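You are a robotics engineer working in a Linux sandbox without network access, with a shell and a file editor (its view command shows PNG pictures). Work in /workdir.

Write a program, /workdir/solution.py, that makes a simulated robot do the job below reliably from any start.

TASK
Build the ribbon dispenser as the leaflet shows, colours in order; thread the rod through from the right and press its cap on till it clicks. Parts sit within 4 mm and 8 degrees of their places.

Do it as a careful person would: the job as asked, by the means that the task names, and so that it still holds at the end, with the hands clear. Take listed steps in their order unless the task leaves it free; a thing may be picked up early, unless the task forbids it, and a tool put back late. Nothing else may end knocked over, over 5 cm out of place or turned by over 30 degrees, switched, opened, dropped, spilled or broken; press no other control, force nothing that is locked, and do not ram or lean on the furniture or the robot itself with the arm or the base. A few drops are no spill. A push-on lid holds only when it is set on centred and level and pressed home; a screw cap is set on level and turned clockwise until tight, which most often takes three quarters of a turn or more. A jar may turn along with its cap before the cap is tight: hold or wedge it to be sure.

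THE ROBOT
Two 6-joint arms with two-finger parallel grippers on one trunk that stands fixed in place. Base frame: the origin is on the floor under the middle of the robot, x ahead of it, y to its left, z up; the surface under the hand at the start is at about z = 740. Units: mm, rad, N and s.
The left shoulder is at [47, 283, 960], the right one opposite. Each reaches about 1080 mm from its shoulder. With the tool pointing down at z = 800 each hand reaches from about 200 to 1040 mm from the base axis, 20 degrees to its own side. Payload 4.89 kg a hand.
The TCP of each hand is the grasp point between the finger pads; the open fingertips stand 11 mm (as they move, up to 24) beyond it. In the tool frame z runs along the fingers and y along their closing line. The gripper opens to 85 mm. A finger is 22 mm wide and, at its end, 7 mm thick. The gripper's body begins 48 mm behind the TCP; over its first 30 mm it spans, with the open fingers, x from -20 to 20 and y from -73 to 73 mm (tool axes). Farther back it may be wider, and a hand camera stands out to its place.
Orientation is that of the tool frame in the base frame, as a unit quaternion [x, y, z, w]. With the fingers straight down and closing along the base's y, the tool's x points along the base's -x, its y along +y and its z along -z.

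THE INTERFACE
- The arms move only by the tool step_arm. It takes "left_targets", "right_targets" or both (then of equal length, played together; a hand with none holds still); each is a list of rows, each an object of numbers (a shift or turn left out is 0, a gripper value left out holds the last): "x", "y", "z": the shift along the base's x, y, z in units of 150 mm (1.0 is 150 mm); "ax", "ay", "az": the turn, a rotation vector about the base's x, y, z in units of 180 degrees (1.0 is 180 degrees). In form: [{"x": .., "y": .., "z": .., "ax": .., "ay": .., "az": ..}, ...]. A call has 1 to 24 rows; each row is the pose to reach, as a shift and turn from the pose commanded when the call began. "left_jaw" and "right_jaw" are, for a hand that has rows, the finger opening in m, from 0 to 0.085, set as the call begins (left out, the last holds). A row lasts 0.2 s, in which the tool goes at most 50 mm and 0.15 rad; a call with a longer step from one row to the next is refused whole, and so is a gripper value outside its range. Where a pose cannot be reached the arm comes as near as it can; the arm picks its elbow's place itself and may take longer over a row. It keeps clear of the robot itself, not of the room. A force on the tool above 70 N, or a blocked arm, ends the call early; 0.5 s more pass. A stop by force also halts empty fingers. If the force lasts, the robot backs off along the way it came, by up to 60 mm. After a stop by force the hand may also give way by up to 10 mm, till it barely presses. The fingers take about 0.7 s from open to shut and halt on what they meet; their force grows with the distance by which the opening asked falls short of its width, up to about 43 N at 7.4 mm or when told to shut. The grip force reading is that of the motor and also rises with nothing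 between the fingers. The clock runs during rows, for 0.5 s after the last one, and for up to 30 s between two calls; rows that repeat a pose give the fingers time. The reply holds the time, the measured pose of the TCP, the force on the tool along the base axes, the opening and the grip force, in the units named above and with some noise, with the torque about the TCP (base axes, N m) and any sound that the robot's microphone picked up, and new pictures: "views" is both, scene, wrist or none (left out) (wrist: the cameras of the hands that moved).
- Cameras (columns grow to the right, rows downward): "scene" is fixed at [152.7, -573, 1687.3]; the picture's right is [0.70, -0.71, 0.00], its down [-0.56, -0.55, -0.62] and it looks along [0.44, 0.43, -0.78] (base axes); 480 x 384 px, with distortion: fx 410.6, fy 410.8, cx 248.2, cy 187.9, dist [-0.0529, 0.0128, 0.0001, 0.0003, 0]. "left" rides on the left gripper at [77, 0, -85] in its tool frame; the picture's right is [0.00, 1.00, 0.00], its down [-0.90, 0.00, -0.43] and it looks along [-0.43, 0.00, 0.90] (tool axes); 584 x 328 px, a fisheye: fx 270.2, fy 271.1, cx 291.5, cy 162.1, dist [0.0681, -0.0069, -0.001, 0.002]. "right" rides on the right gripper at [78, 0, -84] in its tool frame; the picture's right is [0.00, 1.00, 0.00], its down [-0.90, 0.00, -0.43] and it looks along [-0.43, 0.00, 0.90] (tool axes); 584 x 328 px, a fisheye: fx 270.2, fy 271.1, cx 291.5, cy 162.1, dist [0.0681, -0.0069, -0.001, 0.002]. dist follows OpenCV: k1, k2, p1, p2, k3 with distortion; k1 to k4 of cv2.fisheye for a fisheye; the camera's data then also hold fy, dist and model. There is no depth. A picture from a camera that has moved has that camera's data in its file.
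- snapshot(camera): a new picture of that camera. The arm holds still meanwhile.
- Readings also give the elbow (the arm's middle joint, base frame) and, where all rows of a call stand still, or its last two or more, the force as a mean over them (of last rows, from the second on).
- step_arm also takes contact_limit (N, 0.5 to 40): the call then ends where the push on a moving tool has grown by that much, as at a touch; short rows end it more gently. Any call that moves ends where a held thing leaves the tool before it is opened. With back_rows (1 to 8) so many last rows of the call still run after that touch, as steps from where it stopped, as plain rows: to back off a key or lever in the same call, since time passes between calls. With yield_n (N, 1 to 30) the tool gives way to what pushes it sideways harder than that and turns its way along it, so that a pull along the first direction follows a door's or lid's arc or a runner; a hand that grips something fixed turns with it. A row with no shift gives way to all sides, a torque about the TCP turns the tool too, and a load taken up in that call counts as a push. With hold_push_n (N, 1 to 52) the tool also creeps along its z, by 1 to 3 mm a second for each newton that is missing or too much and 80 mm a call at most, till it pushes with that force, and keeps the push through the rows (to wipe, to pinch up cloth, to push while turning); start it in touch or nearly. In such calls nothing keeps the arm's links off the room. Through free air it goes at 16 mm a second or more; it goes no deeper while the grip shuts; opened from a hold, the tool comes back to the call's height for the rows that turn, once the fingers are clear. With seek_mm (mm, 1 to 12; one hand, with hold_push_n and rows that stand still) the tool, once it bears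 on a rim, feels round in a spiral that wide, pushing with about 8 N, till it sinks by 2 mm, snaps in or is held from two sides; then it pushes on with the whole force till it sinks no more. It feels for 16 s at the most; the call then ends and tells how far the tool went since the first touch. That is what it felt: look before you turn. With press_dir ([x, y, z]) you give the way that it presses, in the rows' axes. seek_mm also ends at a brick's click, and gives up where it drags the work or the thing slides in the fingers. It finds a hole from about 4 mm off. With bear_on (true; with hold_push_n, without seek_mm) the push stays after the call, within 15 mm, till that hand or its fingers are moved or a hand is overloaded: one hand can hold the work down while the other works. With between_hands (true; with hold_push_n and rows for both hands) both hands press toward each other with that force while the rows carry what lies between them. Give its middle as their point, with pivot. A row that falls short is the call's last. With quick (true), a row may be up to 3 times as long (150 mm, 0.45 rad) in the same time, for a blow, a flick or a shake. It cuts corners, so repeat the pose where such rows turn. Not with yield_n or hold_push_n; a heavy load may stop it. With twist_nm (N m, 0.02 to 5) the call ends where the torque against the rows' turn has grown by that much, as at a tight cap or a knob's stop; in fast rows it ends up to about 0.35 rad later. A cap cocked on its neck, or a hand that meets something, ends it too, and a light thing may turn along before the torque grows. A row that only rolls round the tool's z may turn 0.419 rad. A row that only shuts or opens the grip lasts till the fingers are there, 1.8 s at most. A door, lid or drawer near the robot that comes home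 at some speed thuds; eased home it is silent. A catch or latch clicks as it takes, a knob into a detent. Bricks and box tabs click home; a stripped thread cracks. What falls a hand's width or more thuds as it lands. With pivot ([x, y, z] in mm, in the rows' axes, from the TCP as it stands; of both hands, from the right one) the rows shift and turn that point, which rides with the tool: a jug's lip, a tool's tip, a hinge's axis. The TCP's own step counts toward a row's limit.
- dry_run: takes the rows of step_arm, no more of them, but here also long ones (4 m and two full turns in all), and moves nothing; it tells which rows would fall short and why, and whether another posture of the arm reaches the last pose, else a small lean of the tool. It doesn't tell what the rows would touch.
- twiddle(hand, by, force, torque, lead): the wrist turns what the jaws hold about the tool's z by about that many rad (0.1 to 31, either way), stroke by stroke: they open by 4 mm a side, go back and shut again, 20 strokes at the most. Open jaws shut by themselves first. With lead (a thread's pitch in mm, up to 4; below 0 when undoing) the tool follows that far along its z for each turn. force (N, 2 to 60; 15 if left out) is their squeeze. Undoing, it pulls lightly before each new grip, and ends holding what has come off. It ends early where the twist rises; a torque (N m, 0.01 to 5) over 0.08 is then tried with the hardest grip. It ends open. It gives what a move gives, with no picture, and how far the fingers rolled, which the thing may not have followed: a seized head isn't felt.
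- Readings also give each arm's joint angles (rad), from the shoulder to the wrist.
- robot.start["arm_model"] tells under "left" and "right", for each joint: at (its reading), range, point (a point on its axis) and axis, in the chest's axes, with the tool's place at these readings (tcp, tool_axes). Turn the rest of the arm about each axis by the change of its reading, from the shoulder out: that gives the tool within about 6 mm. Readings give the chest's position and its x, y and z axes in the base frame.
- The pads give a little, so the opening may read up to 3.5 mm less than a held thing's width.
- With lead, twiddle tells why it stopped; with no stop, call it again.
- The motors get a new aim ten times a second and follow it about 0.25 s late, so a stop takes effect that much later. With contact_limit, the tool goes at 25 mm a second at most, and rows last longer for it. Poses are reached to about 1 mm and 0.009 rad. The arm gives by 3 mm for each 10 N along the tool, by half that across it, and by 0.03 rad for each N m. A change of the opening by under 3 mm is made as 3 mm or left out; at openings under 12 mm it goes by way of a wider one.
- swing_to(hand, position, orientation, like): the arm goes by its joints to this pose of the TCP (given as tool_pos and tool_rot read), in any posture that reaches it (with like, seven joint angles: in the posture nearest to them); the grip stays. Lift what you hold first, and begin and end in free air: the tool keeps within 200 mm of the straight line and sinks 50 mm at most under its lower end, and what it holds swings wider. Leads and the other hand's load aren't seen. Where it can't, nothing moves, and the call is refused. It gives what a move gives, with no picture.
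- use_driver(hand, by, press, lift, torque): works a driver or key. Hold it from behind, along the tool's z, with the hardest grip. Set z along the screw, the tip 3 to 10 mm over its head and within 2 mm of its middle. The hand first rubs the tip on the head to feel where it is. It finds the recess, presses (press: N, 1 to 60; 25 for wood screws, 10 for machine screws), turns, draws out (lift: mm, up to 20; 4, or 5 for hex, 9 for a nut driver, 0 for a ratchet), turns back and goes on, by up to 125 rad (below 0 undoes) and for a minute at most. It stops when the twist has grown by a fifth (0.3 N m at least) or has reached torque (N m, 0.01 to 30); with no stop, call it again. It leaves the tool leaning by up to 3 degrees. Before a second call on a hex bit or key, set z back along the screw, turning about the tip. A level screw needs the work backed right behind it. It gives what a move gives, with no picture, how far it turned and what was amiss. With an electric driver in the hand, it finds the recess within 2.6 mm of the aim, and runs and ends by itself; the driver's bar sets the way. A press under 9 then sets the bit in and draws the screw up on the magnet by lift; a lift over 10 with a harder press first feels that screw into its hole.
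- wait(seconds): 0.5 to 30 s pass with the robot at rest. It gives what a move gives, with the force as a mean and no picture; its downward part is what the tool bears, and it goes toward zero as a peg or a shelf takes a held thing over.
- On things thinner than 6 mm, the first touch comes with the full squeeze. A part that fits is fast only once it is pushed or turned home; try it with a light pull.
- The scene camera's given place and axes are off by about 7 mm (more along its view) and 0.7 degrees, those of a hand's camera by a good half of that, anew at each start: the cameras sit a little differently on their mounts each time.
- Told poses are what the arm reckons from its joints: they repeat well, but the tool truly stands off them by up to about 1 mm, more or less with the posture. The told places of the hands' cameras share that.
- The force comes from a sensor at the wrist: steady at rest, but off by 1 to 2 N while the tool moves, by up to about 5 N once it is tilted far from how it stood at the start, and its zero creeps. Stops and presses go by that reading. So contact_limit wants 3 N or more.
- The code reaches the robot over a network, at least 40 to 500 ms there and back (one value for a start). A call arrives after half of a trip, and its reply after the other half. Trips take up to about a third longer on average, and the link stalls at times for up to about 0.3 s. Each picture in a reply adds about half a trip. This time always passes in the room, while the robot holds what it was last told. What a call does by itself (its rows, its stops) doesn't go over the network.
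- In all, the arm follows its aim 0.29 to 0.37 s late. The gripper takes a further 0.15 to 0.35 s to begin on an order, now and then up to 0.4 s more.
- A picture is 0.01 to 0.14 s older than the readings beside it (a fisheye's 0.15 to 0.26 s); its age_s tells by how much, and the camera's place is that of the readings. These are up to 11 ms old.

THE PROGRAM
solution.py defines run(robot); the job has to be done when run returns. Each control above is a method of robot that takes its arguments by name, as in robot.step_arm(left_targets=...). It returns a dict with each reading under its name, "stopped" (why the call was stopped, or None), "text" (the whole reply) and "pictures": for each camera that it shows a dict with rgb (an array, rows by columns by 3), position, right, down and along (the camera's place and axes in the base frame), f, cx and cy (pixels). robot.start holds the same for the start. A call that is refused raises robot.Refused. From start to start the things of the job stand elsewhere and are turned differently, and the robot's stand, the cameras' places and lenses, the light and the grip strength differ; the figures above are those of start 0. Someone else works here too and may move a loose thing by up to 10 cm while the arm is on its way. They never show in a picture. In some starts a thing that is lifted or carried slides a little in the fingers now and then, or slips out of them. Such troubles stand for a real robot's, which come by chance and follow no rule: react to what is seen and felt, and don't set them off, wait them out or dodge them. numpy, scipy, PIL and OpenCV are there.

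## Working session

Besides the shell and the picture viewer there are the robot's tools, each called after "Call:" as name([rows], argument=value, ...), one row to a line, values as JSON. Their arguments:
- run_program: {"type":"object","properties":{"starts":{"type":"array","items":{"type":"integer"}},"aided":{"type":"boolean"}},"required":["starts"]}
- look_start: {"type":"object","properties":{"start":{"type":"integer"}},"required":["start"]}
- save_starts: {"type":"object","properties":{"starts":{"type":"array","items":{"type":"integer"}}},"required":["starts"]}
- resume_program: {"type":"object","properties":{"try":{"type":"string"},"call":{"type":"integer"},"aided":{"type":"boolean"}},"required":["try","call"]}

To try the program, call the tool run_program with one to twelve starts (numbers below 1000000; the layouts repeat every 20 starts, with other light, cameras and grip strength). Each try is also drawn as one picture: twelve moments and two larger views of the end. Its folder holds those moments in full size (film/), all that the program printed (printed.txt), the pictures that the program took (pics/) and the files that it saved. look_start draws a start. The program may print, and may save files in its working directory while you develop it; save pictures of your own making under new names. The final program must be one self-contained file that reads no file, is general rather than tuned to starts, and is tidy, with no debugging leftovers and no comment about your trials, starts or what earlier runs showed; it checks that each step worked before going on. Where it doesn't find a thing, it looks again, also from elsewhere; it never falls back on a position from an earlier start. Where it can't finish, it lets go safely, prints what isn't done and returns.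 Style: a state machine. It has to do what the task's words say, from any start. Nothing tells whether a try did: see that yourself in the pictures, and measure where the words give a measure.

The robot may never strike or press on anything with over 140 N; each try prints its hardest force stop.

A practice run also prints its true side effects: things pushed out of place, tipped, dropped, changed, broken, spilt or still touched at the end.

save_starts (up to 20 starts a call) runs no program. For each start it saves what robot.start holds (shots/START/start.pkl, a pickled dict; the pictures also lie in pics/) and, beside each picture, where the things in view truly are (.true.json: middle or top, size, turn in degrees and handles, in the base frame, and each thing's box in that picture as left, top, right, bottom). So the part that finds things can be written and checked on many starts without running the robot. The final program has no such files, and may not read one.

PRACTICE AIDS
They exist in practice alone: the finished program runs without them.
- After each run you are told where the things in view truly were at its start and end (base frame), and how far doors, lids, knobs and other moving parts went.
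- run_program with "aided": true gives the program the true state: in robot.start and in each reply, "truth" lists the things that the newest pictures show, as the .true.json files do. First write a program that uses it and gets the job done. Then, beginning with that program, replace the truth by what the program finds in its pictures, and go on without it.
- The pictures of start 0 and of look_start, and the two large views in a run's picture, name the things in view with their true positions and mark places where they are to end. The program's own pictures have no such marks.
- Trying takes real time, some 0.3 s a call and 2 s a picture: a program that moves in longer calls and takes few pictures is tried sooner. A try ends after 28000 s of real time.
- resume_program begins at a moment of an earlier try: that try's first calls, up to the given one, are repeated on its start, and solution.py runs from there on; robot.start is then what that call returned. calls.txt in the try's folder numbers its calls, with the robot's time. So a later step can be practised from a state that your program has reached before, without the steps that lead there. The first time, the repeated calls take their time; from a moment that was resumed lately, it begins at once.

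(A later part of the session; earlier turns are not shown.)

```bash
cd /workdir && cat src/c_vision.py src/d_search.py
```

```text
# ====================================================================== pictures

class Camera:
    """A hand's camera: how it truly sits on its mount, and the hue that the table has in it."""

    def __init__(self):
        self.mount = EYE
        self.table_hue = None


class View:
    """One fisheye picture, with the poses of its camera and of the tool that carries it."""

    def __init__(self, picture, camera, gap):
        self.camera, self.gap = camera, gap
        axes = Rotation.from_matrix(np.c_[picture["right"], picture["down"], picture["along"]]).as_matrix()
        self.told = pose(picture["position"], axes)
        self.tool = self.told @ inverse(CAMERA_IN_TOOL)
        self.focal = np.array([picture["f"], picture["fy"]])
        self.centre = np.array([picture["cx"], picture["cy"]])
        self.lens = np.r_[np.array(picture["dist"])[::-1], 1.0]
        self.rgb = np.asarray(picture["rgb"], np.float32)
        self.size = np.array(self.rgb.shape[1::-1])
        self.free = self.free_pixels()
        self.tones = self.tones_against_table()

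    @property
    def pose(self):
        return self.told @ self.camera.mount

    def pixels(self, local):
        """Where points given in the camera's frame appear."""
        radius = np.hypot(local[..., 0], local[..., 1]) + 1e-12
        angle = np.arctan2(radius, local[..., 2])
        return local[..., :2] * (angle * np.polyval(self.lens, angle ** 2) / radius)[..., None] * self.focal + self.centre

    def project(self, points):
        return self.pixels(carry(inverse(self.pose), points))

    def sample(self, image, pixels, how=cv2.INTER_LINEAR):
        pixels = pixels.astype(np.float32)
        return cv2.remap(image, pixels[..., 0], pixels[..., 1], how)

    def shows(self, pixels):
        return self.sample(self.free, pixels.reshape(-1, 1, 2)).reshape(pixels.shape[:-1]) > 0.99

    def free_pixels(self):
        """The part of the picture that neither the lens's rim nor the fingers cover."""
        columns, rows = np.meshgrid(np.arange(self.size[0]), np.arange(self.size[1]))
        free = (np.hypot(columns - self.centre[0], rows - self.centre[1]) < 1.08 * self.focal[0]).astype(np.uint8)
        to_camera = inverse(self.pose) @ self.tool
        for solid in gripper_shape(round(self.gap), False).solids[3:]:
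            hull = cv2.convexHull(self.pixels(carry(to_camera, solid.corners)).astype(np.int32))
            cv2.fillConvexPoly(free, hull, 0)
        margin = 5 if self.camera.mount is not EYE else 21
        free = cv2.erode(free, np.ones((margin, margin), np.uint8))
        free[:3], free[-3:], free[:, :3], free[:, -3:] = 0, 0, 0, 0
        return free.astype(np.float32)

    def tones_against_table(self):
        """Log brightness, log red/green and log green/blue, all zero for the table's wood."""
        red, green, blue = np.moveaxis(np.log(cv2.GaussianBlur(self.rgb, (0, 0), 0.7) + 8), -1, 0)
        tones = np.dstack([(red + green + blue) / 3, red - green, green - blue])
        clipped = self.rgb[..., 0] >= 248
        if self.camera.table_hue is None:
            values = tones[(self.free > 0) & ~clipped & (self.rgb[..., 0] > 110)]
            warm = values[values[:, 2] > np.percentile(values[:, 2], 88) - 0.1]
            self.camera.table_hue = np.median(warm[:, 1:], axis=0)
        tones[..., 1:] -= self.camera.table_hue
        burnt = clipped & (tones[..., 2] > -0.16)
        tones[burnt, 1:] = np.maximum(tones[burnt, 1:], 0)
        values = tones[self.free > 0]
        table = values[np.linalg.norm(values[:, 1:], axis=1) < 0.06]
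        tones[..., 0] -= np.median(table[:, 0]) if len(table) > 2000 else np.percentile(values[:, 0], 75)
        return tones


# ====================================================================== fitting shapes to edges

MOUNT_SPREAD = np.r_[3.0, 3.0, 6.0, np.radians([0.4, 0.4, 0.4])]
ARM_SPREAD = np.r_[0.4, 0.4, 0.4, np.radians([0.08, 0.08, 0.08])]


class Edges:
    """The edge points of a thing that one view should show, and the picture's steps across them."""

    STRIDE = 0.5

    def __init__(self, view, shape, where, blockers, width, masked=True):
        self.view = view
        eye = view.pose[:3, 3]
        local_eye = carry(inverse(where), eye)
        chosen = np.flatnonzero(shape.outline(local_eye))
        chosen = chosen[~shape.hides(shape.points[chosen], local_eye, -0.3)]
        points = carry(where, shape.points[chosen])
        seen = view.shows(view.project(points)) if masked and len(points) else np.ones(len(points), bool)
        for other, other_pose in blockers:
            back = inverse(other_pose)
            seen[seen] = ~other.hides(carry(back, points[seen]), carry(back, eye), 0.8)
        self.points, tangents = shape.points[chosen[seen]], shape.tangents[chosen[seen]]
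        self.count = len(self.points)
        if self.count:
            self.pixels = view.project(carry(where, self.points))
            along = unit(view.project(carry(where, self.points + 0.3 * tangents)) - self.pixels)
            self.normals = along[:, ::-1] * [1, -1]
            self.offsets = np.arange(-2 * width - 6, 2 * width + 7) * self.STRIDE
            self.steps = self.steps_across(along, masked)

    def steps_across(self, along, masked):
        """The size of the colour step at each offset, with hue counting more than brightness."""
        lines = self.pixels[:, None] + self.offsets[:, None] * self.normals[:, None]
        colour = np.mean([self.view.sample(self.view.rgb, lines + k * along[:, None], cv2.INTER_CUBIC)
                          for k in (-1.4, 0, 1.4)], axis=0)
        slope = gaussian_filter1d(colour, 1.6, axis=1, order=1) / self.STRIDE
        level = gaussian_filter1d(colour, 8.0, axis=1) + 25
        change = slope / level
        brightness = change.mean(2)
        hue = np.linalg.norm(change - brightness[..., None], axis=2)
        return np.hypot(brightness, 2.0 * hue) * (self.view.sample(self.view.free, lines) if masked else 1)

    def motion(self, where):
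        """Pixels across the edges per shift and turn of the thing (its frame), and per those of the camera."""
        to_camera = inverse(self.view.pose) @ where
        local = carry(to_camera, self.points)
        gradient = np.stack([((self.view.pixels(local + 0.05 * axis) - self.pixels) * self.normals).sum(1) / 0.05
                             for axis in np.eye(3)], axis=1)
        own = gradient @ to_camera[:3, :3]
        return np.c_[own, np.cross(self.points, own)], -np.c_[gradient, np.cross(local, gradient)]

    def ridges(self):
        """The steps that are stronger than their neighbours, rated from 0 to 1."""
        steps = self.steps
        peaks = np.zeros_like(steps)
        peaks[:, 1:-1] = (steps[:, 1:-1] > steps[:, :-2]) & (steps[:, 1:-1] >= steps[:, 2:])
        return peaks * steps ** 2 / (steps ** 2 + 0.035 ** 2)

    def nearest(self, width):
        """For each point the offset of the step that most likely is its edge, and that step's rating."""
        ridges = self.ridges() * (abs(self.offsets) <= width)
        best = (ridges * np.exp(-0.5 * (self.offsets / (0.7 * width)) ** 2)).argmax(1).clip(1, len(self.offsets) - 2)
        rows = np.arange(self.count)
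        before, at, after = (self.steps[rows, best + k] for k in (-1, 0, 1))
        fraction = np.clip(0.5 * (before - after) / (before - 2 * at + after - 1e-9), -1, 1)
        return self.offsets[best] + self.STRIDE * fraction, ridges[rows, best]


def spread(shifts, turns, frame=EYE):
    """A matrix whose columns are the one-sigma shifts and turns of a thing, along the axes of a frame in it."""
    axes, origin = frame[:3, :3], frame[:3, 3]
    columns = [np.r_[axis, 0, 0, 0] * size for axis, size in zip(axes.T, shifts)]
    columns += [np.r_[np.cross(origin, axis), axis] * np.radians(size) for axis, size in zip(axes.T, turns)]
    return np.array([column for column in columns if column.any()]).T


class Fit:
    """The pose at which a shape's edges best lie on those of some pictures."""

    def __init__(self, views, shape, guess, freedom, blockers=()):
        self.views, self.shape, self.blockers = views, shape, blockers
        self.pose, self.freedom = guess, freedom
        self.moved = np.zeros(freedom.shape[1])
        self.score, self.count = 0.0, 0

    def edges(self, width):
        found = [Edges(view, self.shape, self.pose, self.blockers, width) for view in self.views]
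        return [edges for edges in found if edges.count]

    def step(self, amounts):
        self.pose = self.pose @ twist(self.freedom @ amounts)
        self.moved += amounts

    def search(self, reach=1.0):
        """Random search, from blurred steps to sharp ones, over the poses that the freedom allows."""
        found = self.edges(24)
        if not found:
            return self
        rates = np.concatenate([edges.motion(self.pose)[0] for edges in found]) @ self.freedom / Edges.STRIDE
        ridges = np.concatenate([edges.ridges() for edges in found]).astype(np.float32)
        every = max(1, len(rates) // 300)
        rates, ridges = rates[::every], ridges[::every]
        rows, length = np.arange(len(rates)), ridges.shape[1]
        random = np.random.default_rng(0)
        scale = np.sqrt((rates ** 2).mean(0)) + 1e-6
        trials = random.normal(size=(3000, len(scale))) * reach
        for blur in (5.0, 3.5, 2.5, 1.8, 1.4):
            soft = np.max([np.roll(ridges, k, 1) * np.exp(-0.5 * (k / blur) ** 2) for k in range(-10, 11)], axis=0)
            soft = soft - 0.7 * soft.mean(1, keepdims=True)
            soft[:, [0, -1]] = 0
            at = np.rint(trials @ rates.T + length // 2).astype(int).clip(0, length - 1)
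            merit = soft[rows, at].mean(1) - 0.004 * ((trials + self.moved) ** 2).sum(1)
            best = trials[np.argsort(-merit)[:40]]
            jitter = random.normal(size=(1200, len(scale))) * np.minimum(0.5 * blur / scale, 0.5 * reach)
            trials = np.r_[best, np.tile(best, (30, 1)) + jitter]
        self.step(best[0])
        return self

    def refine(self, widths=(3, 2, 2), camera=None, fingers=False):
        """Robust least squares on the nearest steps; with a camera, its mount is solved for too."""
        for width in widths:
            found = self.edges(width)
            if not found:
                self.score, self.count = 0.0, 0
                return self
            own = len(self.moved)
            known = np.r_[self.moved, untwist(camera.mount) / MOUNT_SPREAD if camera else np.zeros(6),
                          np.zeros(6 * len(found))]
            blocks = []
            for index, edges in enumerate(found):
                of_thing, of_camera = edges.motion(self.pose)
                rates = np.zeros((edges.count, len(known)))
                rates[:, :own] = of_thing @ self.freedom
                rates[:, own:own + 6] = of_camera * MOUNT_SPREAD * bool(camera)
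                rates[:, own + 6 * index + 6:own + 6 * index + 12] = of_camera * ARM_SPREAD * (len(found) > 1)
                blocks.append((rates, *edges.nearest(width)))
                if fingers:
                    tips = Edges(edges.view, FINGERTIPS, edges.view.tool, (), width, masked=False)
                    rates = np.zeros((tips.count, len(known)))
                    rates[:, own:own + 6] = tips.motion(edges.view.tool)[1] * MOUNT_SPREAD
                    blocks.append((rates, *tips.nearest(width)))
            rates, offsets, ratings = (np.concatenate(part) for part in zip(*blocks))
            amounts = np.zeros(len(known))
            for softness in np.linspace(width / 2, width / 5, 6):
                weights = 2.0 * ratings / (1 + ((offsets - rates @ amounts) / softness) ** 2)
                stiffness = rates.T @ (rates * weights[:, None]) + np.eye(len(known))
                amounts = np.linalg.solve(stiffness, rates.T @ (weights * offsets) - known)
            self.step(amounts[:own])
            if camera:
                camera.mount = camera.mount @ twist(amounts[own:own + 6] * MOUNT_SPREAD)
            self.score = float(np.mean(ratings * np.exp(-0.5 * ((offsets - rates @ amounts) / 0.8) ** 2)))
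            self.count = len(offsets)
        return self

    def solve(self):
        return self.search().search(0.4).refine()


# ====================================================================== finding things by colour, seen from above

NEUTRAL = (-0.16, -0.28)


def hue_distance(tones, hue):
    return np.hypot(tones[..., 1] - hue[0], tones[..., 2] - hue[1])


def neutral(tones):
    return ramp(hue_distance(tones, NEUTRAL), 0.19, 0.11)


def gray(tones):
    return neutral(tones) * ramp(tones[..., 0], -0.9, -0.6)


def white(tones):
    return neutral(tones) * ramp(tones[..., 0], -0.08, 0.17)


def wood(tones):
    return ramp(hue_distance(tones, (0.01, 0.02)), 0.17, 0.10) * ramp(tones[..., 0], -0.9, -0.6)


def beech(tones):
    return ramp(0.08 * tones[..., 1] + 0.12 * tones[..., 2], 0.005, 0.016) * ramp(hue_distance(tones, (0.08, 0.12)), 0.4, 0.25)


def dark(tones):
    return ramp(tones[..., 0], -0.1, -0.7)


def groove(tones):
    shade = np.ascontiguousarray(tones[..., 0] - 0.5 * tones[..., 2])
    return ramp(cv2.morphologyEx(shade, cv2.MORPH_BLACKHAT, np.ones((7, 7), np.uint8)), 0.05, 0.3)


def black(tones):
    return ramp(tones[..., 0], -0.7, -1.1) * ramp(hue_distance(tones, (-0.13, -0.22)), 0.25, 0.15)


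def walnut(tones):
    return ramp(tones[..., 1] - 0.5 * tones[..., 2], 0.0, 0.08) * ramp(tones[..., 0], -0.15, -0.45) \
        * ramp(tones[..., 1], 0.6, 0.45)


def cherry(tones):
    return ramp(tones[..., 1], 0.25, 0.45) * ramp(tones[..., 2], 0.0, -0.12)


RIBBONS = {
    "white": lambda tones: neutral(tones) * ramp(tones[..., 0], -0.45, -0.15),
    "green": lambda tones: ramp(tones[..., 1], -0.28, -0.42) * ramp(tones[..., 0], -0.3, -0.6),
    "red": lambda tones: ramp(tones[..., 1], 0.35, 0.55),
    "yellow": lambda tones: ramp(tones[..., 2], 0.3, 0.55) * ramp(tones[..., 1], 0.35, 0.2),
    "purple": lambda tones: ramp(tones[..., 2], -0.45, -0.65),
}


def patch(half_x, half_y, x=0.0, y=0.0):
    return lambda u, v: (abs(u - x) <= half_x) & (abs(v - y) <= half_y)


def ring(inner, outer):
    return lambda u, v: (np.hypot(u, v) >= inner) & (np.hypot(u, v) <= outer)


def less(area, hole):
    return lambda u, v: area(u, v) & ~hole(u, v)


def slots(u, v):
    return np.any([patch(3.5, 21, x, SLOT_Y)(u, v) for x in (-END_X, END_X) + DIVIDER_XS], axis=0)


class Stencil:
    """How a thing looks from above: areas with the tones that they should, or should not, have."""

    def __init__(self, radius, cell, heights, parts):
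        self.radius, self.cell, self.heights, self.parts = radius, cell, heights, parts


BOARD_STENCIL = Stencil(195, 5, [14], [(1, gray, less(patch(115, 130), patch(85, 100))),
                                       (-1, gray, less(patch(135, 150), patch(118, 133)))])
LEAFLET_STENCIL = Stencil(250, 5, [4], [(1, wood, patch(205, 10, y=-14)), (-1, wood, patch(205, 12, y=14)),
                                        (1, neutral, patch(205, 7, y=9)),
                                        (-0.3, neutral, less(patch(240, 8, y=8), patch(215, 30)))])
BASE_STENCIL = Stencil(140, 2.5, [BASE_TOP], [(0.5, beech, less(patch(104, 54), patch(88, 34))),
                                              (-0.5, beech, less(patch(119, 69), patch(107, 57))),
                                              (1, groove, slots), (-1, groove, less(patch(100, 21, y=SLOT_Y), slots))])
GUIDE_STENCIL = Stencil(120, 2.5, [12, 26], [(1, walnut, patch(97, 7)),
                                             (-0.7, dark, less(patch(112, 26), patch(104, 17)))])
CAP_STENCIL = Stencil(30, 2, [17, 32], [(1, cherry, ring(0, 9)), (-1, cherry, ring(22, 29))])
HEAD_STENCIL = Stencil(32, 2, [14, 30], [(1, black, ring(0, 8)), (-1, black, ring(22, 31))])
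ROLL_STENCILS = {colour: Stencil(46, 2, [25, 32, 39], [(0.6, tone, ring(22.5, 26.5)), (0.6, white, ring(8, 17)),
                                                        (-0.3, white, ring(0, 4)), (-0.5, white, ring(37, 45))])
                 for colour, tone in RIBBONS.items()}


class Overhead:
    """Pictures laid onto a level plane, leaving out what known things cover."""

    def __init__(self, views, area, height, cell, covers=()):
        self.xs, self.ys = np.arange(area[0], area[1], cell), np.arange(area[2], area[3], cell)
        self.x, self.y = np.meshgrid(self.xs, self.ys)
        points = np.dstack([self.x, self.y, np.full(self.x.shape, TABLE_Z + height)])
        self.tones, self.weights = [], []
        for view in views:
            free = view.free.copy()
            for shape, where in covers:
                for solid in shape.solids:
                    local = carry(inverse(view.pose) @ where, solid.skin)
                    local = local[local[:, 2] > 0.2 * np.linalg.norm(local, axis=1)]
                    if len(local) > 2:
                        cv2.fillConvexPoly(free, cv2.convexHull(view.pixels(local).astype(np.int32)), 0)
            pixels = view.project(points)
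            steepness = unit(view.pose[:3, 3] - points)[..., 2]
            self.tones.append(view.sample(view.tones, pixels))
            self.weights.append(view.sample(free, pixels) * np.clip(steepness, 0, 1) ** 4)
        self.total = np.sum(self.weights, axis=0)
        self.seen = (self.total > 0.02).astype(np.float32)

    def layer(self, tone):
        summed = sum(tone(tones) * weights for tones, weights in zip(self.tones, self.weights))
        return (self.seen * summed / np.maximum(self.total, 1e-6)).astype(np.float32)


def find(views, stencil, area, yaws=(0,), covers=()):
    """The best place for a stencil in an area (x0, x1, y0, y1): its score, and a pose at the height that fits."""
    rim = stencil.radius
    reach = np.arange(-(rim // stencil.cell), rim // stencil.cell + 1) * stencil.cell
    x, y = np.meshgrid(reach, reach)
    best = (-np.inf, None)
    for height in stencil.heights:
        plan = Overhead(views, np.add(area, [-rim, rim, -rim, rim]), height, stencil.cell, covers)
        inside = (plan.x >= area[0]) & (plan.x <= area[1]) & (plan.y >= area[2]) & (plan.y <= area[3])
        size = [fft.next_fast_len(length, real=True) for length in plan.x.shape]
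        layers = {tone: fft.rfft2(plan.layer(tone), size) for _, tone, _ in stencil.parts}
        for yaw in yaws:
            cos, sin = np.cos(np.radians(yaw)), np.sin(np.radians(yaw))
            spectrum = 0
            for weight, tone, region in stencil.parts:
                kernel = region(x * cos + y * sin, y * cos - x * sin).astype(np.float32)
                spectrum = spectrum + layers[tone] * fft.rfft2(kernel * (weight / kernel.sum()), size).conj()
            score = np.roll(fft.irfft2(spectrum, size), len(reach) // 2, (0, 1))[:len(plan.ys), :len(plan.xs)]
            score[~inside] = -9
            at = np.unravel_index(score.argmax(), score.shape)
            if score[at] > best[0]:
                best = (float(score[at]), flat(plan.x[at], plan.y[at], TABLE_Z + height, yaw))
    return best


def front_edge(views, covers):
    """The table's near edge, as the slope and offset of x over y."""
    plan = Overhead(views, (300, 720, -450, 350), 0, 4, covers)
    change = np.cumsum((3 * plan.layer(wood) - 1) * plan.seen, axis=1)
    edge = plan.xs[change.argmin(1)]
    slope = np.median((edge[100:] - edge[:100]) / (plan.ys[100:] - plan.ys[:100]))
    return slope, np.median(edge - slope * plan.ys)
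```

```bash
cd /workdir && cat src/e_hand.py src/f_bench.py src/g_parts.py
```

```text
# ====================================================================== one arm

class Setback(Exception):
    """A step did not work. The state machine decides how to go on."""


def lean(degrees):
    """Fingers down, tilted so that the camera rises (above zero) or sinks (below zero)."""
    return turn(Y, degrees) @ DOWN


def straight(start, goal, step, step_degrees=7.5):
    """Poses along the straight way from start to goal, without the start."""
    way = goal[:3, 3] - start[:3, 3]
    spin = Rotation.from_matrix(goal[:3, :3] @ start[:3, :3].T).as_rotvec()
    count = int(np.ceil(max(np.linalg.norm(way) / step, np.degrees(np.linalg.norm(spin)) / step_degrees, 1)))
    return [pose(start[:3, 3] + way * k / count, Rotation.from_rotvec(spin * k / count).as_matrix() @ start[:3, :3])
            for k in range(1, count + 1)]


class Hand:
    """One arm with its gripper and camera."""

    UPPER_ARM, FOREARM, SIDE_STEP, WRIST_STEP, TOOL_LENGTH = 425.0, 392.0, 127.0, 100.0, 242.0
    ROLL_RANGE = 175.0

    def __init__(self, robot, side):
        self.robot, self.side = robot, side
        self.sign = 1 if side == "left" else -1
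        self.shoulder = np.add(robot.start["chest position"], robot.start["arm_model"][side]["point"][0])
        self.camera = Camera()
        self.load = None
        self.read(robot.start)
        self.aim, self.doubt = self.pose, 1.0  # the pose that the arm was last told, and the variance of that guess

    def read(self, reply):
        self.pose = pose(reply[self.side + "_tool_pos"], Rotation.from_quat(reply[self.side + "_tool_rot"]).as_matrix())
        self.gap = reply[self.side + "_finger_gap"]
        self.force = np.array(reply[self.side + "_contact_force"])
        self.reply = reply

    # ---- kinematics

    def wrist(self, position, direction):
        """The wrist's centre, the normal of the arm's plane and the middle wrist axis, for a tool point and axis."""
        centre = position - self.TOOL_LENGTH * direction
        out = centre - self.shoulder
        side = np.clip(self.sign * self.SIDE_STEP / np.hypot(out[0], out[1]), -1, 1)
        azimuth = np.arctan2(out[1], out[0]) + np.arcsin(side)
        normal = np.array([-np.sin(azimuth), np.cos(azimuth), 0])
        return centre, normal, unit(np.cross(direction, normal))

    def roll(self, tool):
        """The angle of the last joint."""
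        axis = self.wrist(tool[:3, 3], tool[:3, 2])[2]
        return np.degrees(np.arctan2(np.cross(axis, tool[:3, 0]) @ tool[:3, 2], -axis @ tool[:3, 0]))

    def posture(self, tool):
        """How well a pose is within reach (above zero: reached), and balls (x, y, z, radius) round wrist and forearm."""
        centre, normal, axis = self.wrist(tool[:3, 3], tool[:3, 2])
        joint = centre - self.WRIST_STEP * axis + self.sign * self.SIDE_STEP * normal
        out = joint - self.shoulder
        span = np.linalg.norm(out)
        along = min((span ** 2 + self.UPPER_ARM ** 2 - self.FOREARM ** 2) / (2 * span), self.UPPER_ARM)
        elbow = self.shoulder + along * unit(out) + np.sqrt(self.UPPER_ARM ** 2 - along ** 2) * unit(np.cross(out, normal))
        fold = angle_between(tool[:3, 2], joint - elbow)
        ease = min(self.UPPER_ARM + self.FOREARM - 8 - span, span - 260, 3 * (self.ROLL_RANGE - 6 - abs(self.roll(tool))),
                   3 * (75 - abs(90 - angle_between(tool[:3, 2], normal))), 3 * (140 - fold))
        balls = [np.r_[centre, 62], np.r_[centre - self.WRIST_STEP * axis, 62], np.r_[joint, 60]]
        balls += [np.r_[joint + (elbow - joint) * share, 48] for share in (0.2, 0.4, 0.6, 0.8)]
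        return ease, np.array(balls)

    def sweep(self, start, goal, step=42.0):
        """Like a straight way, but the last joint turns evenly, so that it never has to pass its stops."""
        rolls = self.roll(start), self.roll(goal)
        tilt = untwist(swing(start[:3, 2], goal[:3, 2]))
        count = max(len(straight(start, goal, step)), int(abs(rolls[1] - rolls[0]) / 9))
        while True:
            poses = []
            for share in np.arange(1, count + 1) / count:
                position = start[:3, 3] + share * (goal[:3, 3] - start[:3, 3])
                direction = twist(tilt * share)[:3, :3] @ start[:3, 2]
                spin = turn(-direction, rolls[0] + share * (rolls[1] - rolls[0]))[:3, :3]
                x_axis = spin @ -self.wrist(position, direction)[2]
                poses.append(pose(position, np.c_[x_axis, np.cross(direction, x_axis), direction]))
            if max(apart(a, b)[1] for a, b in zip([start] + poses, poses)) < 8.2 or count > 150:
                return poses
            count += 1 + count // 6

    # ---- moving

    def send(self, poses, jaw=None, **options):
        """One call of the arm. Returns why it was stopped, or None."""
        rows = []
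        for target in poses:
            way = (target[:3, 3] - self.aim[:3, 3]) / 150
            spin = Rotation.from_matrix(target[:3, :3] @ self.aim[:3, :3].T).as_rotvec() / np.pi
            rows.append(dict(zip(("x", "y", "z", "ax", "ay", "az"), map(float, np.r_[way, spin]))))
        options[self.side + "_targets"] = rows
        if jaw is not None:
            options[self.side + "_jaw"] = jaw / 1000
        moved = apart(self.aim, poses[-1])[0] > 4
        self.read(self.robot.step_arm(**options))
        distance, angle = apart(self.pose, poses[-1])
        if self.reply["stopped"] or "hold_push_n" in options or distance > 15 or angle > 6:
            self.aim, self.doubt = self.pose, 4.0
        else:
            self.aim = poses[-1]
            if moved and "contact_limit" not in options:
                gain = self.doubt / (self.doubt + 0.2)
                self.aim = self.aim @ twist(gain * untwist(inverse(self.aim) @ self.pose))
                self.doubt = (1 - gain) * self.doubt + 0.01
        return self.reply["stopped"]

    def follow(self, poses, jaw=None, **options):
        for first in range(0, len(poses), 20):
            if self.send(poses[first:first + 20], jaw, **options):
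                return self.reply["stopped"]
            jaw = None
        return None

    def go(self, poses, jaw=None):
        """A move through free air."""
        stopped = self.follow(poses, jaw)
        if stopped or apart(self.pose, poses[-1])[0] > 8:
            raise Setback(f"the {self.side} arm did not get through ({stopped or 'fell short'})")

    def slide(self, goal, step=20.0, jaw=None):
        self.go(straight(self.aim, goal, step), jaw)

    def rise(self, height, step=15.0):
        self.slide(shift(z=height) @ self.aim, step)

    def feel(self, goal, limit, step=2.0):
        """A straight move that ends at a touch. Returns by how much it stayed short of the goal."""
        way = unit(goal[:3, 3] - self.aim[:3, 3])
        self.follow(straight(self.aim, goal, step), contact_limit=limit)
        return (goal[:3, 3] - self.pose[:3, 3]) @ way

    def grip(self, opening):
        self.send([self.aim] * 6, opening)

    def look(self):
        self.send([self.aim] * 2, views="wrist")
        pictures = self.reply["pictures"] or self.robot.snapshot(camera=self.side)["pictures"]
        return View(pictures[self.side], self.camera, self.gap)


# ====================================================================== the workbench: what is where, and how to get there

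class Bench:
    """Both hands and all known things, with collision checks and ways between poses."""

    def __init__(self, robot):
        self.left, self.right = Hand(robot, "left"), Hand(robot, "right")
        self.things = []

    def other(self, hand):
        return self.right if hand is self.left else self.left

    def add(self, thing):
        self.things.append(thing)
        return thing

    def shapes(self, without=()):
        return [(thing.shape, thing.pose) for thing in self.things if thing not in without]

    def blockers(self, hand, *without):
        """All that can stand between a hand's camera and some things."""
        other = self.other(hand)
        return self.shapes(without) + [(gripper_shape(round(other.gap)), other.pose)]

    def room(self, hand, tool, gap=None, without=(), limit=30.0):
        """The least clearance of an arm, its gripper and its load at a pose, up to a limit."""
        gripper = gripper_shape(round(hand.gap if gap is None else gap))
        movers = [(gripper, tool)]
        if hand.load and hand.load not in without:
            movers.append((hand.load.shape, tool @ hand.load.place))
        balls = hand.posture(tool)[1]
        other_balls = self.other(hand).posture(self.other(hand).pose)[1]
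        spans = np.linalg.norm(balls[:, None, :3] - other_balls[:, :3], axis=2) - balls[:, 3:] - other_balls[:, 3]
        limit = min(limit, spans.min() - 15, (balls[:, 2] - balls[:, 3]).min() - TABLE_Z)
        for ball in other_balls:
            limit = min(limit, gripper.distance(carry(inverse(tool), ball[None, :3]), limit + ball[3]) - ball[3])
        for shape, where in movers:
            limit = min(limit, carry(where, shape.skin)[:, 2].min() - TABLE_Z)
        for shape, where in self.blockers(hand, hand.load, *without):
            if shape.radius > 100:
                limit = min(limit, shape.distance(carry(inverse(where), balls[:, :3]), limit + 62) - 62)
            for mover, mover_pose in movers:
                limit = room_between(mover, mover_pose, shape, where, limit)
        return limit

    def travel(self, hand, goal, jaw=None, margin=14.0, step=42.0):
        """Takes a hand to a pose by the lowest way that is clear."""
        gap = max(hand.gap, jaw or 0)
        ends = [self.room(hand, end, gap, limit=margin) for end in (hand.aim, goal)]
        for stops in self.detours(hand, goal):
            poses = [way for a, b in zip([hand.aim] + stops, stops) for way in hand.sweep(a, b, step)]
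            if all(hand.posture(way)[0] > -5 for way in poses) and self.clear(hand, poses, gap, ends, margin):
                return hand.go(poses, jaw)
        raise Setback(f"no clear way for the {hand.side} hand")

    def clear(self, hand, poses, gap, ends, margin):
        """Whether a way keeps the margin, except near ends that are themselves tighter."""
        for a, b in zip([hand.aim] + poses, poses):
            for way in straight(a, b, 25):
                distances = [np.linalg.norm(way[:3, 3] - end[:3, 3]) for end in (hand.aim, poses[-1])]
                wanted = min(margin, *(room + 0.12 * distance for room, distance in zip(ends, distances))) - 1
                if self.room(hand, way, gap, limit=margin) < wanted:
                    return False
        return True

    @staticmethod
    def detours(hand, goal):
        yield [goal]
        start = hand.aim
        for height in TABLE_Z + np.array([130, 170, 220, 290, 370]):
            up, over = (shift(z=max(0, height - end[2, 3])) @ end for end in (start, goal))
            yield [up, over, goal]
            middle = (up[:3, 3] + over[:3, 3]) / 2
            for x in (middle[0] - 60, 560):
                via = hand.sweep(up, over)
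                via = via[len(via) // 2]
                yield [up, shift(x=x - via[0, 3]) @ via, over, goal]

    def park(self, hand):
        place = flat(500, hand.sign * 480, TABLE_Z + 300, 0) @ DOWN
        if apart(hand.aim, place)[0] > 10:
            self.travel(hand, place)

    # ---- looking

    def viewpoint(self, hand, point, distance, yaw, tilt):
        """The tool pose from which a point appears in the part of the picture that the fingers leave free."""
        rotation = turn(Z, yaw) @ lean(tilt)
        camera = rotation @ CAMERA_IN_TOOL
        return shift(*(point - carry(camera @ turn(X, 13), distance * Z))) @ rotation

    def look_at(self, hand, point, yaw=0.0, tilt=0.0, distance=220.0):
        """A picture of a point, from the feasible pose that is nearest to the wanted one."""
        choices = [(abs(dyaw) + 1.5 * abs(dtilt) + 0.6 * more, yaw + dyaw, tilt + dtilt, distance + more)
                   for dyaw in (0, -20, 20, -45, 45) for dtilt in (0, -15, 15, -30) for more in (0, 50, 110, 200)]
        for _, *choice in sorted(choices):
            tool = self.viewpoint(hand, point, choice[2], *choice[:2])
            if hand.posture(tool)[0] > 10 and self.room(hand, tool, 85 if hand.load is None else None) >= 20:
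                self.travel(hand, tool, 85 if hand.load is None else None)
                return hand.look()
        raise Setback(f"no place for the {hand.side} camera")


# ====================================================================== the parts: how each is found, held and put in

def on_table(where):
    return shift(z=TABLE_Z - where[2, 3]) @ where


def around(point, reach):
    return point[0] - reach, point[0] + reach, point[1] - reach, point[1] + reach


class Part(Thing):
    """A thing that a hand takes up. Subclasses tell its looks, its grasps and its way into the dispenser."""

    width = 0.0  # between the pads
    opening = 0.0  # of the fingers on the way to it
    hover = 55.0  # how far above the grasp the last picture is taken
    rise = 16.0  # how far above the seat it is lined up
    near = spread((3, 3, 3), (2, 2, 2))  # how far off a good estimate can be

    def __init__(self, name, shape, place, hand, seat=None):
        super().__init__(name, shape, place, seat)
        self.hand = hand

    def slip_freedom(self):
        """How it can move between the pads."""
        return spread((3, 0.3, 3), (0.5, 4, 0.5), inverse(self.place) @ shift(z=10))

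    def turned_for(self, grasp):
        """The turn of its own frame, by its symmetry, that suits a grasp."""
        return EYE


class Base(Part):
    width, opening = 47.0, 64.0
    near = spread((3, 3, 0), (0, 0, 1.5))

    def grasps(self):
        for yaw in (0, 180):
            yield EYE, shift(0, SLOT_Y, BASE_TOP + 1.2 + finger_reach(self.width)) @ turn(Z, yaw) @ DOWN, 0

    def guesses(self, views, area, covers):
        score, where = find(views, BASE_STENCIL, area, range(0, 360, 3), covers)
        freedom = spread((4, 8, 0), (0, 0, 2))
        flipped = where @ shift(y=2 * SLOT_Y) @ turn(Z, 180)
        return [(on_table(where), freedom), (on_table(flipped), freedom)] if score > 0.35 else []


class Plate(Part):
    opening = 26.0
    near = spread((1.5, 1.5, 0.5), (1, 1, 1))

    def __init__(self, name, shape, place, hand, seat):
        super().__init__(name, shape, place, hand, seat)
        self.width = 2 * shape.skin[:, 0].max()

    def grasps(self):
        for yaw in (0, 180):
            yield turn(Z, yaw), shift(z=33 + finger_reach(self.width)) @ turn(Z, 90) @ DOWN, 0

    def guesses(self, views, area, covers):
        return [(self.pose, self.near)]


class Roll(Part):
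    width, opening, rise = 56.0, 74.0, 58.0
    near = spread((3, 3, 2), (3, 3, 0))

    def __init__(self, colour, place, hand):
        seat = shift(ROLL_XS[colour], SLOT_Y, AXIS_HEIGHT) @ pose(rotation=np.array([Z, -Y, X]).T)
        super().__init__(colour + " roll", ROLL, place, hand, seat)
        self.colour = colour

    def grasps(self):
        grasp = shift(z=1.5) @ lean(55) @ shift(z=3.5 - finger_reach(self.width))
        for yaw in range(0, 360, 15):
            yield turn(Z, yaw), grasp, 0

    def slip_freedom(self):
        return np.c_[spread((3, 0.3, 3), (0, 0, 0), inverse(self.place)), spread((0, 0, 0), (0.7, 5, 0))]

    def guesses(self, views, area, covers):
        score, where = find(views, ROLL_STENCILS[self.colour], area, covers=covers)
        return [(where @ shift(z=-12.5), spread((4, 4, 5), (10, 10, 0)))] if score > 0.6 else []


class Rod(Part):
    width, opening = 22.0, 40.0
    near = spread((3, 2, 0.7), (0, 0.4, 1.2), shift(x=-90))

    def grasps(self):
        yield EYE, shift(x=12.5) @ turn(Z, 180) @ lean(-35) @ shift(z=4.5 - finger_reach(self.width)), 0

    def slip_freedom(self):
        return spread((2, 0.3, 2), (0, 2.5, 0.8), shift(x=8))

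    def guesses(self, views, area, covers):
        return [(self.pose, spread((6, 3, 0.7), (0, 0.4, 2.5), shift(x=-90)))]


class Cap(Part):
    width, opening = 22.0, 42.0
    near = spread((3, 3, 0.7), (0, 0, 0))

    def grasps(self):
        grasp = shift(z=-1.5) @ lean(-35) @ shift(z=-finger_reach(self.width))
        for yaw in range(0, 360, 15):
            yield turn(Z, yaw), grasp, 0

    def slip_freedom(self):
        return np.c_[spread((2, 0.3, 2), (0, 0, 0), inverse(self.place)), spread((0, 0, 0), (0.5, 4, 0))]

    def guesses(self, views, area, covers):
        score, where = find(views, CAP_STENCIL, area, covers=covers)
        return [(where @ shift(z=-8), spread((4, 4, 5), (0, 0, 0)))] if score > 0.3 else []


class Guide(Part):
    width, opening, rise = 35.2, 50.0, 22.0
    near = spread((3, 3, 2), (2, 1, 1.5), shift(z=8))

    def grasps(self):
        for yaw in (0, 180):
            for tilt in (0, -20, -35, -50):
                tip = shift(z=13.5 + 11 * np.sin(np.radians(-tilt)))
                grasp = tip @ turn(Z, 90) @ lean(tilt) @ shift(z=-finger_reach(self.width))
                yield turn(Z, yaw), grasp, -0.4 * tilt

    def guesses(self, views, area, covers):
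        score, where = find(views, GUIDE_STENCIL, area, range(0, 180, 3), covers)
        freedom = spread((5, 5, 5), (3, 6, 2), shift(z=8))
        return [(where @ shift(z=-6) @ turn(X, roll) @ shift(z=-6), freedom) for roll in (0, 90, -90)] if score > 0.35 else []
```

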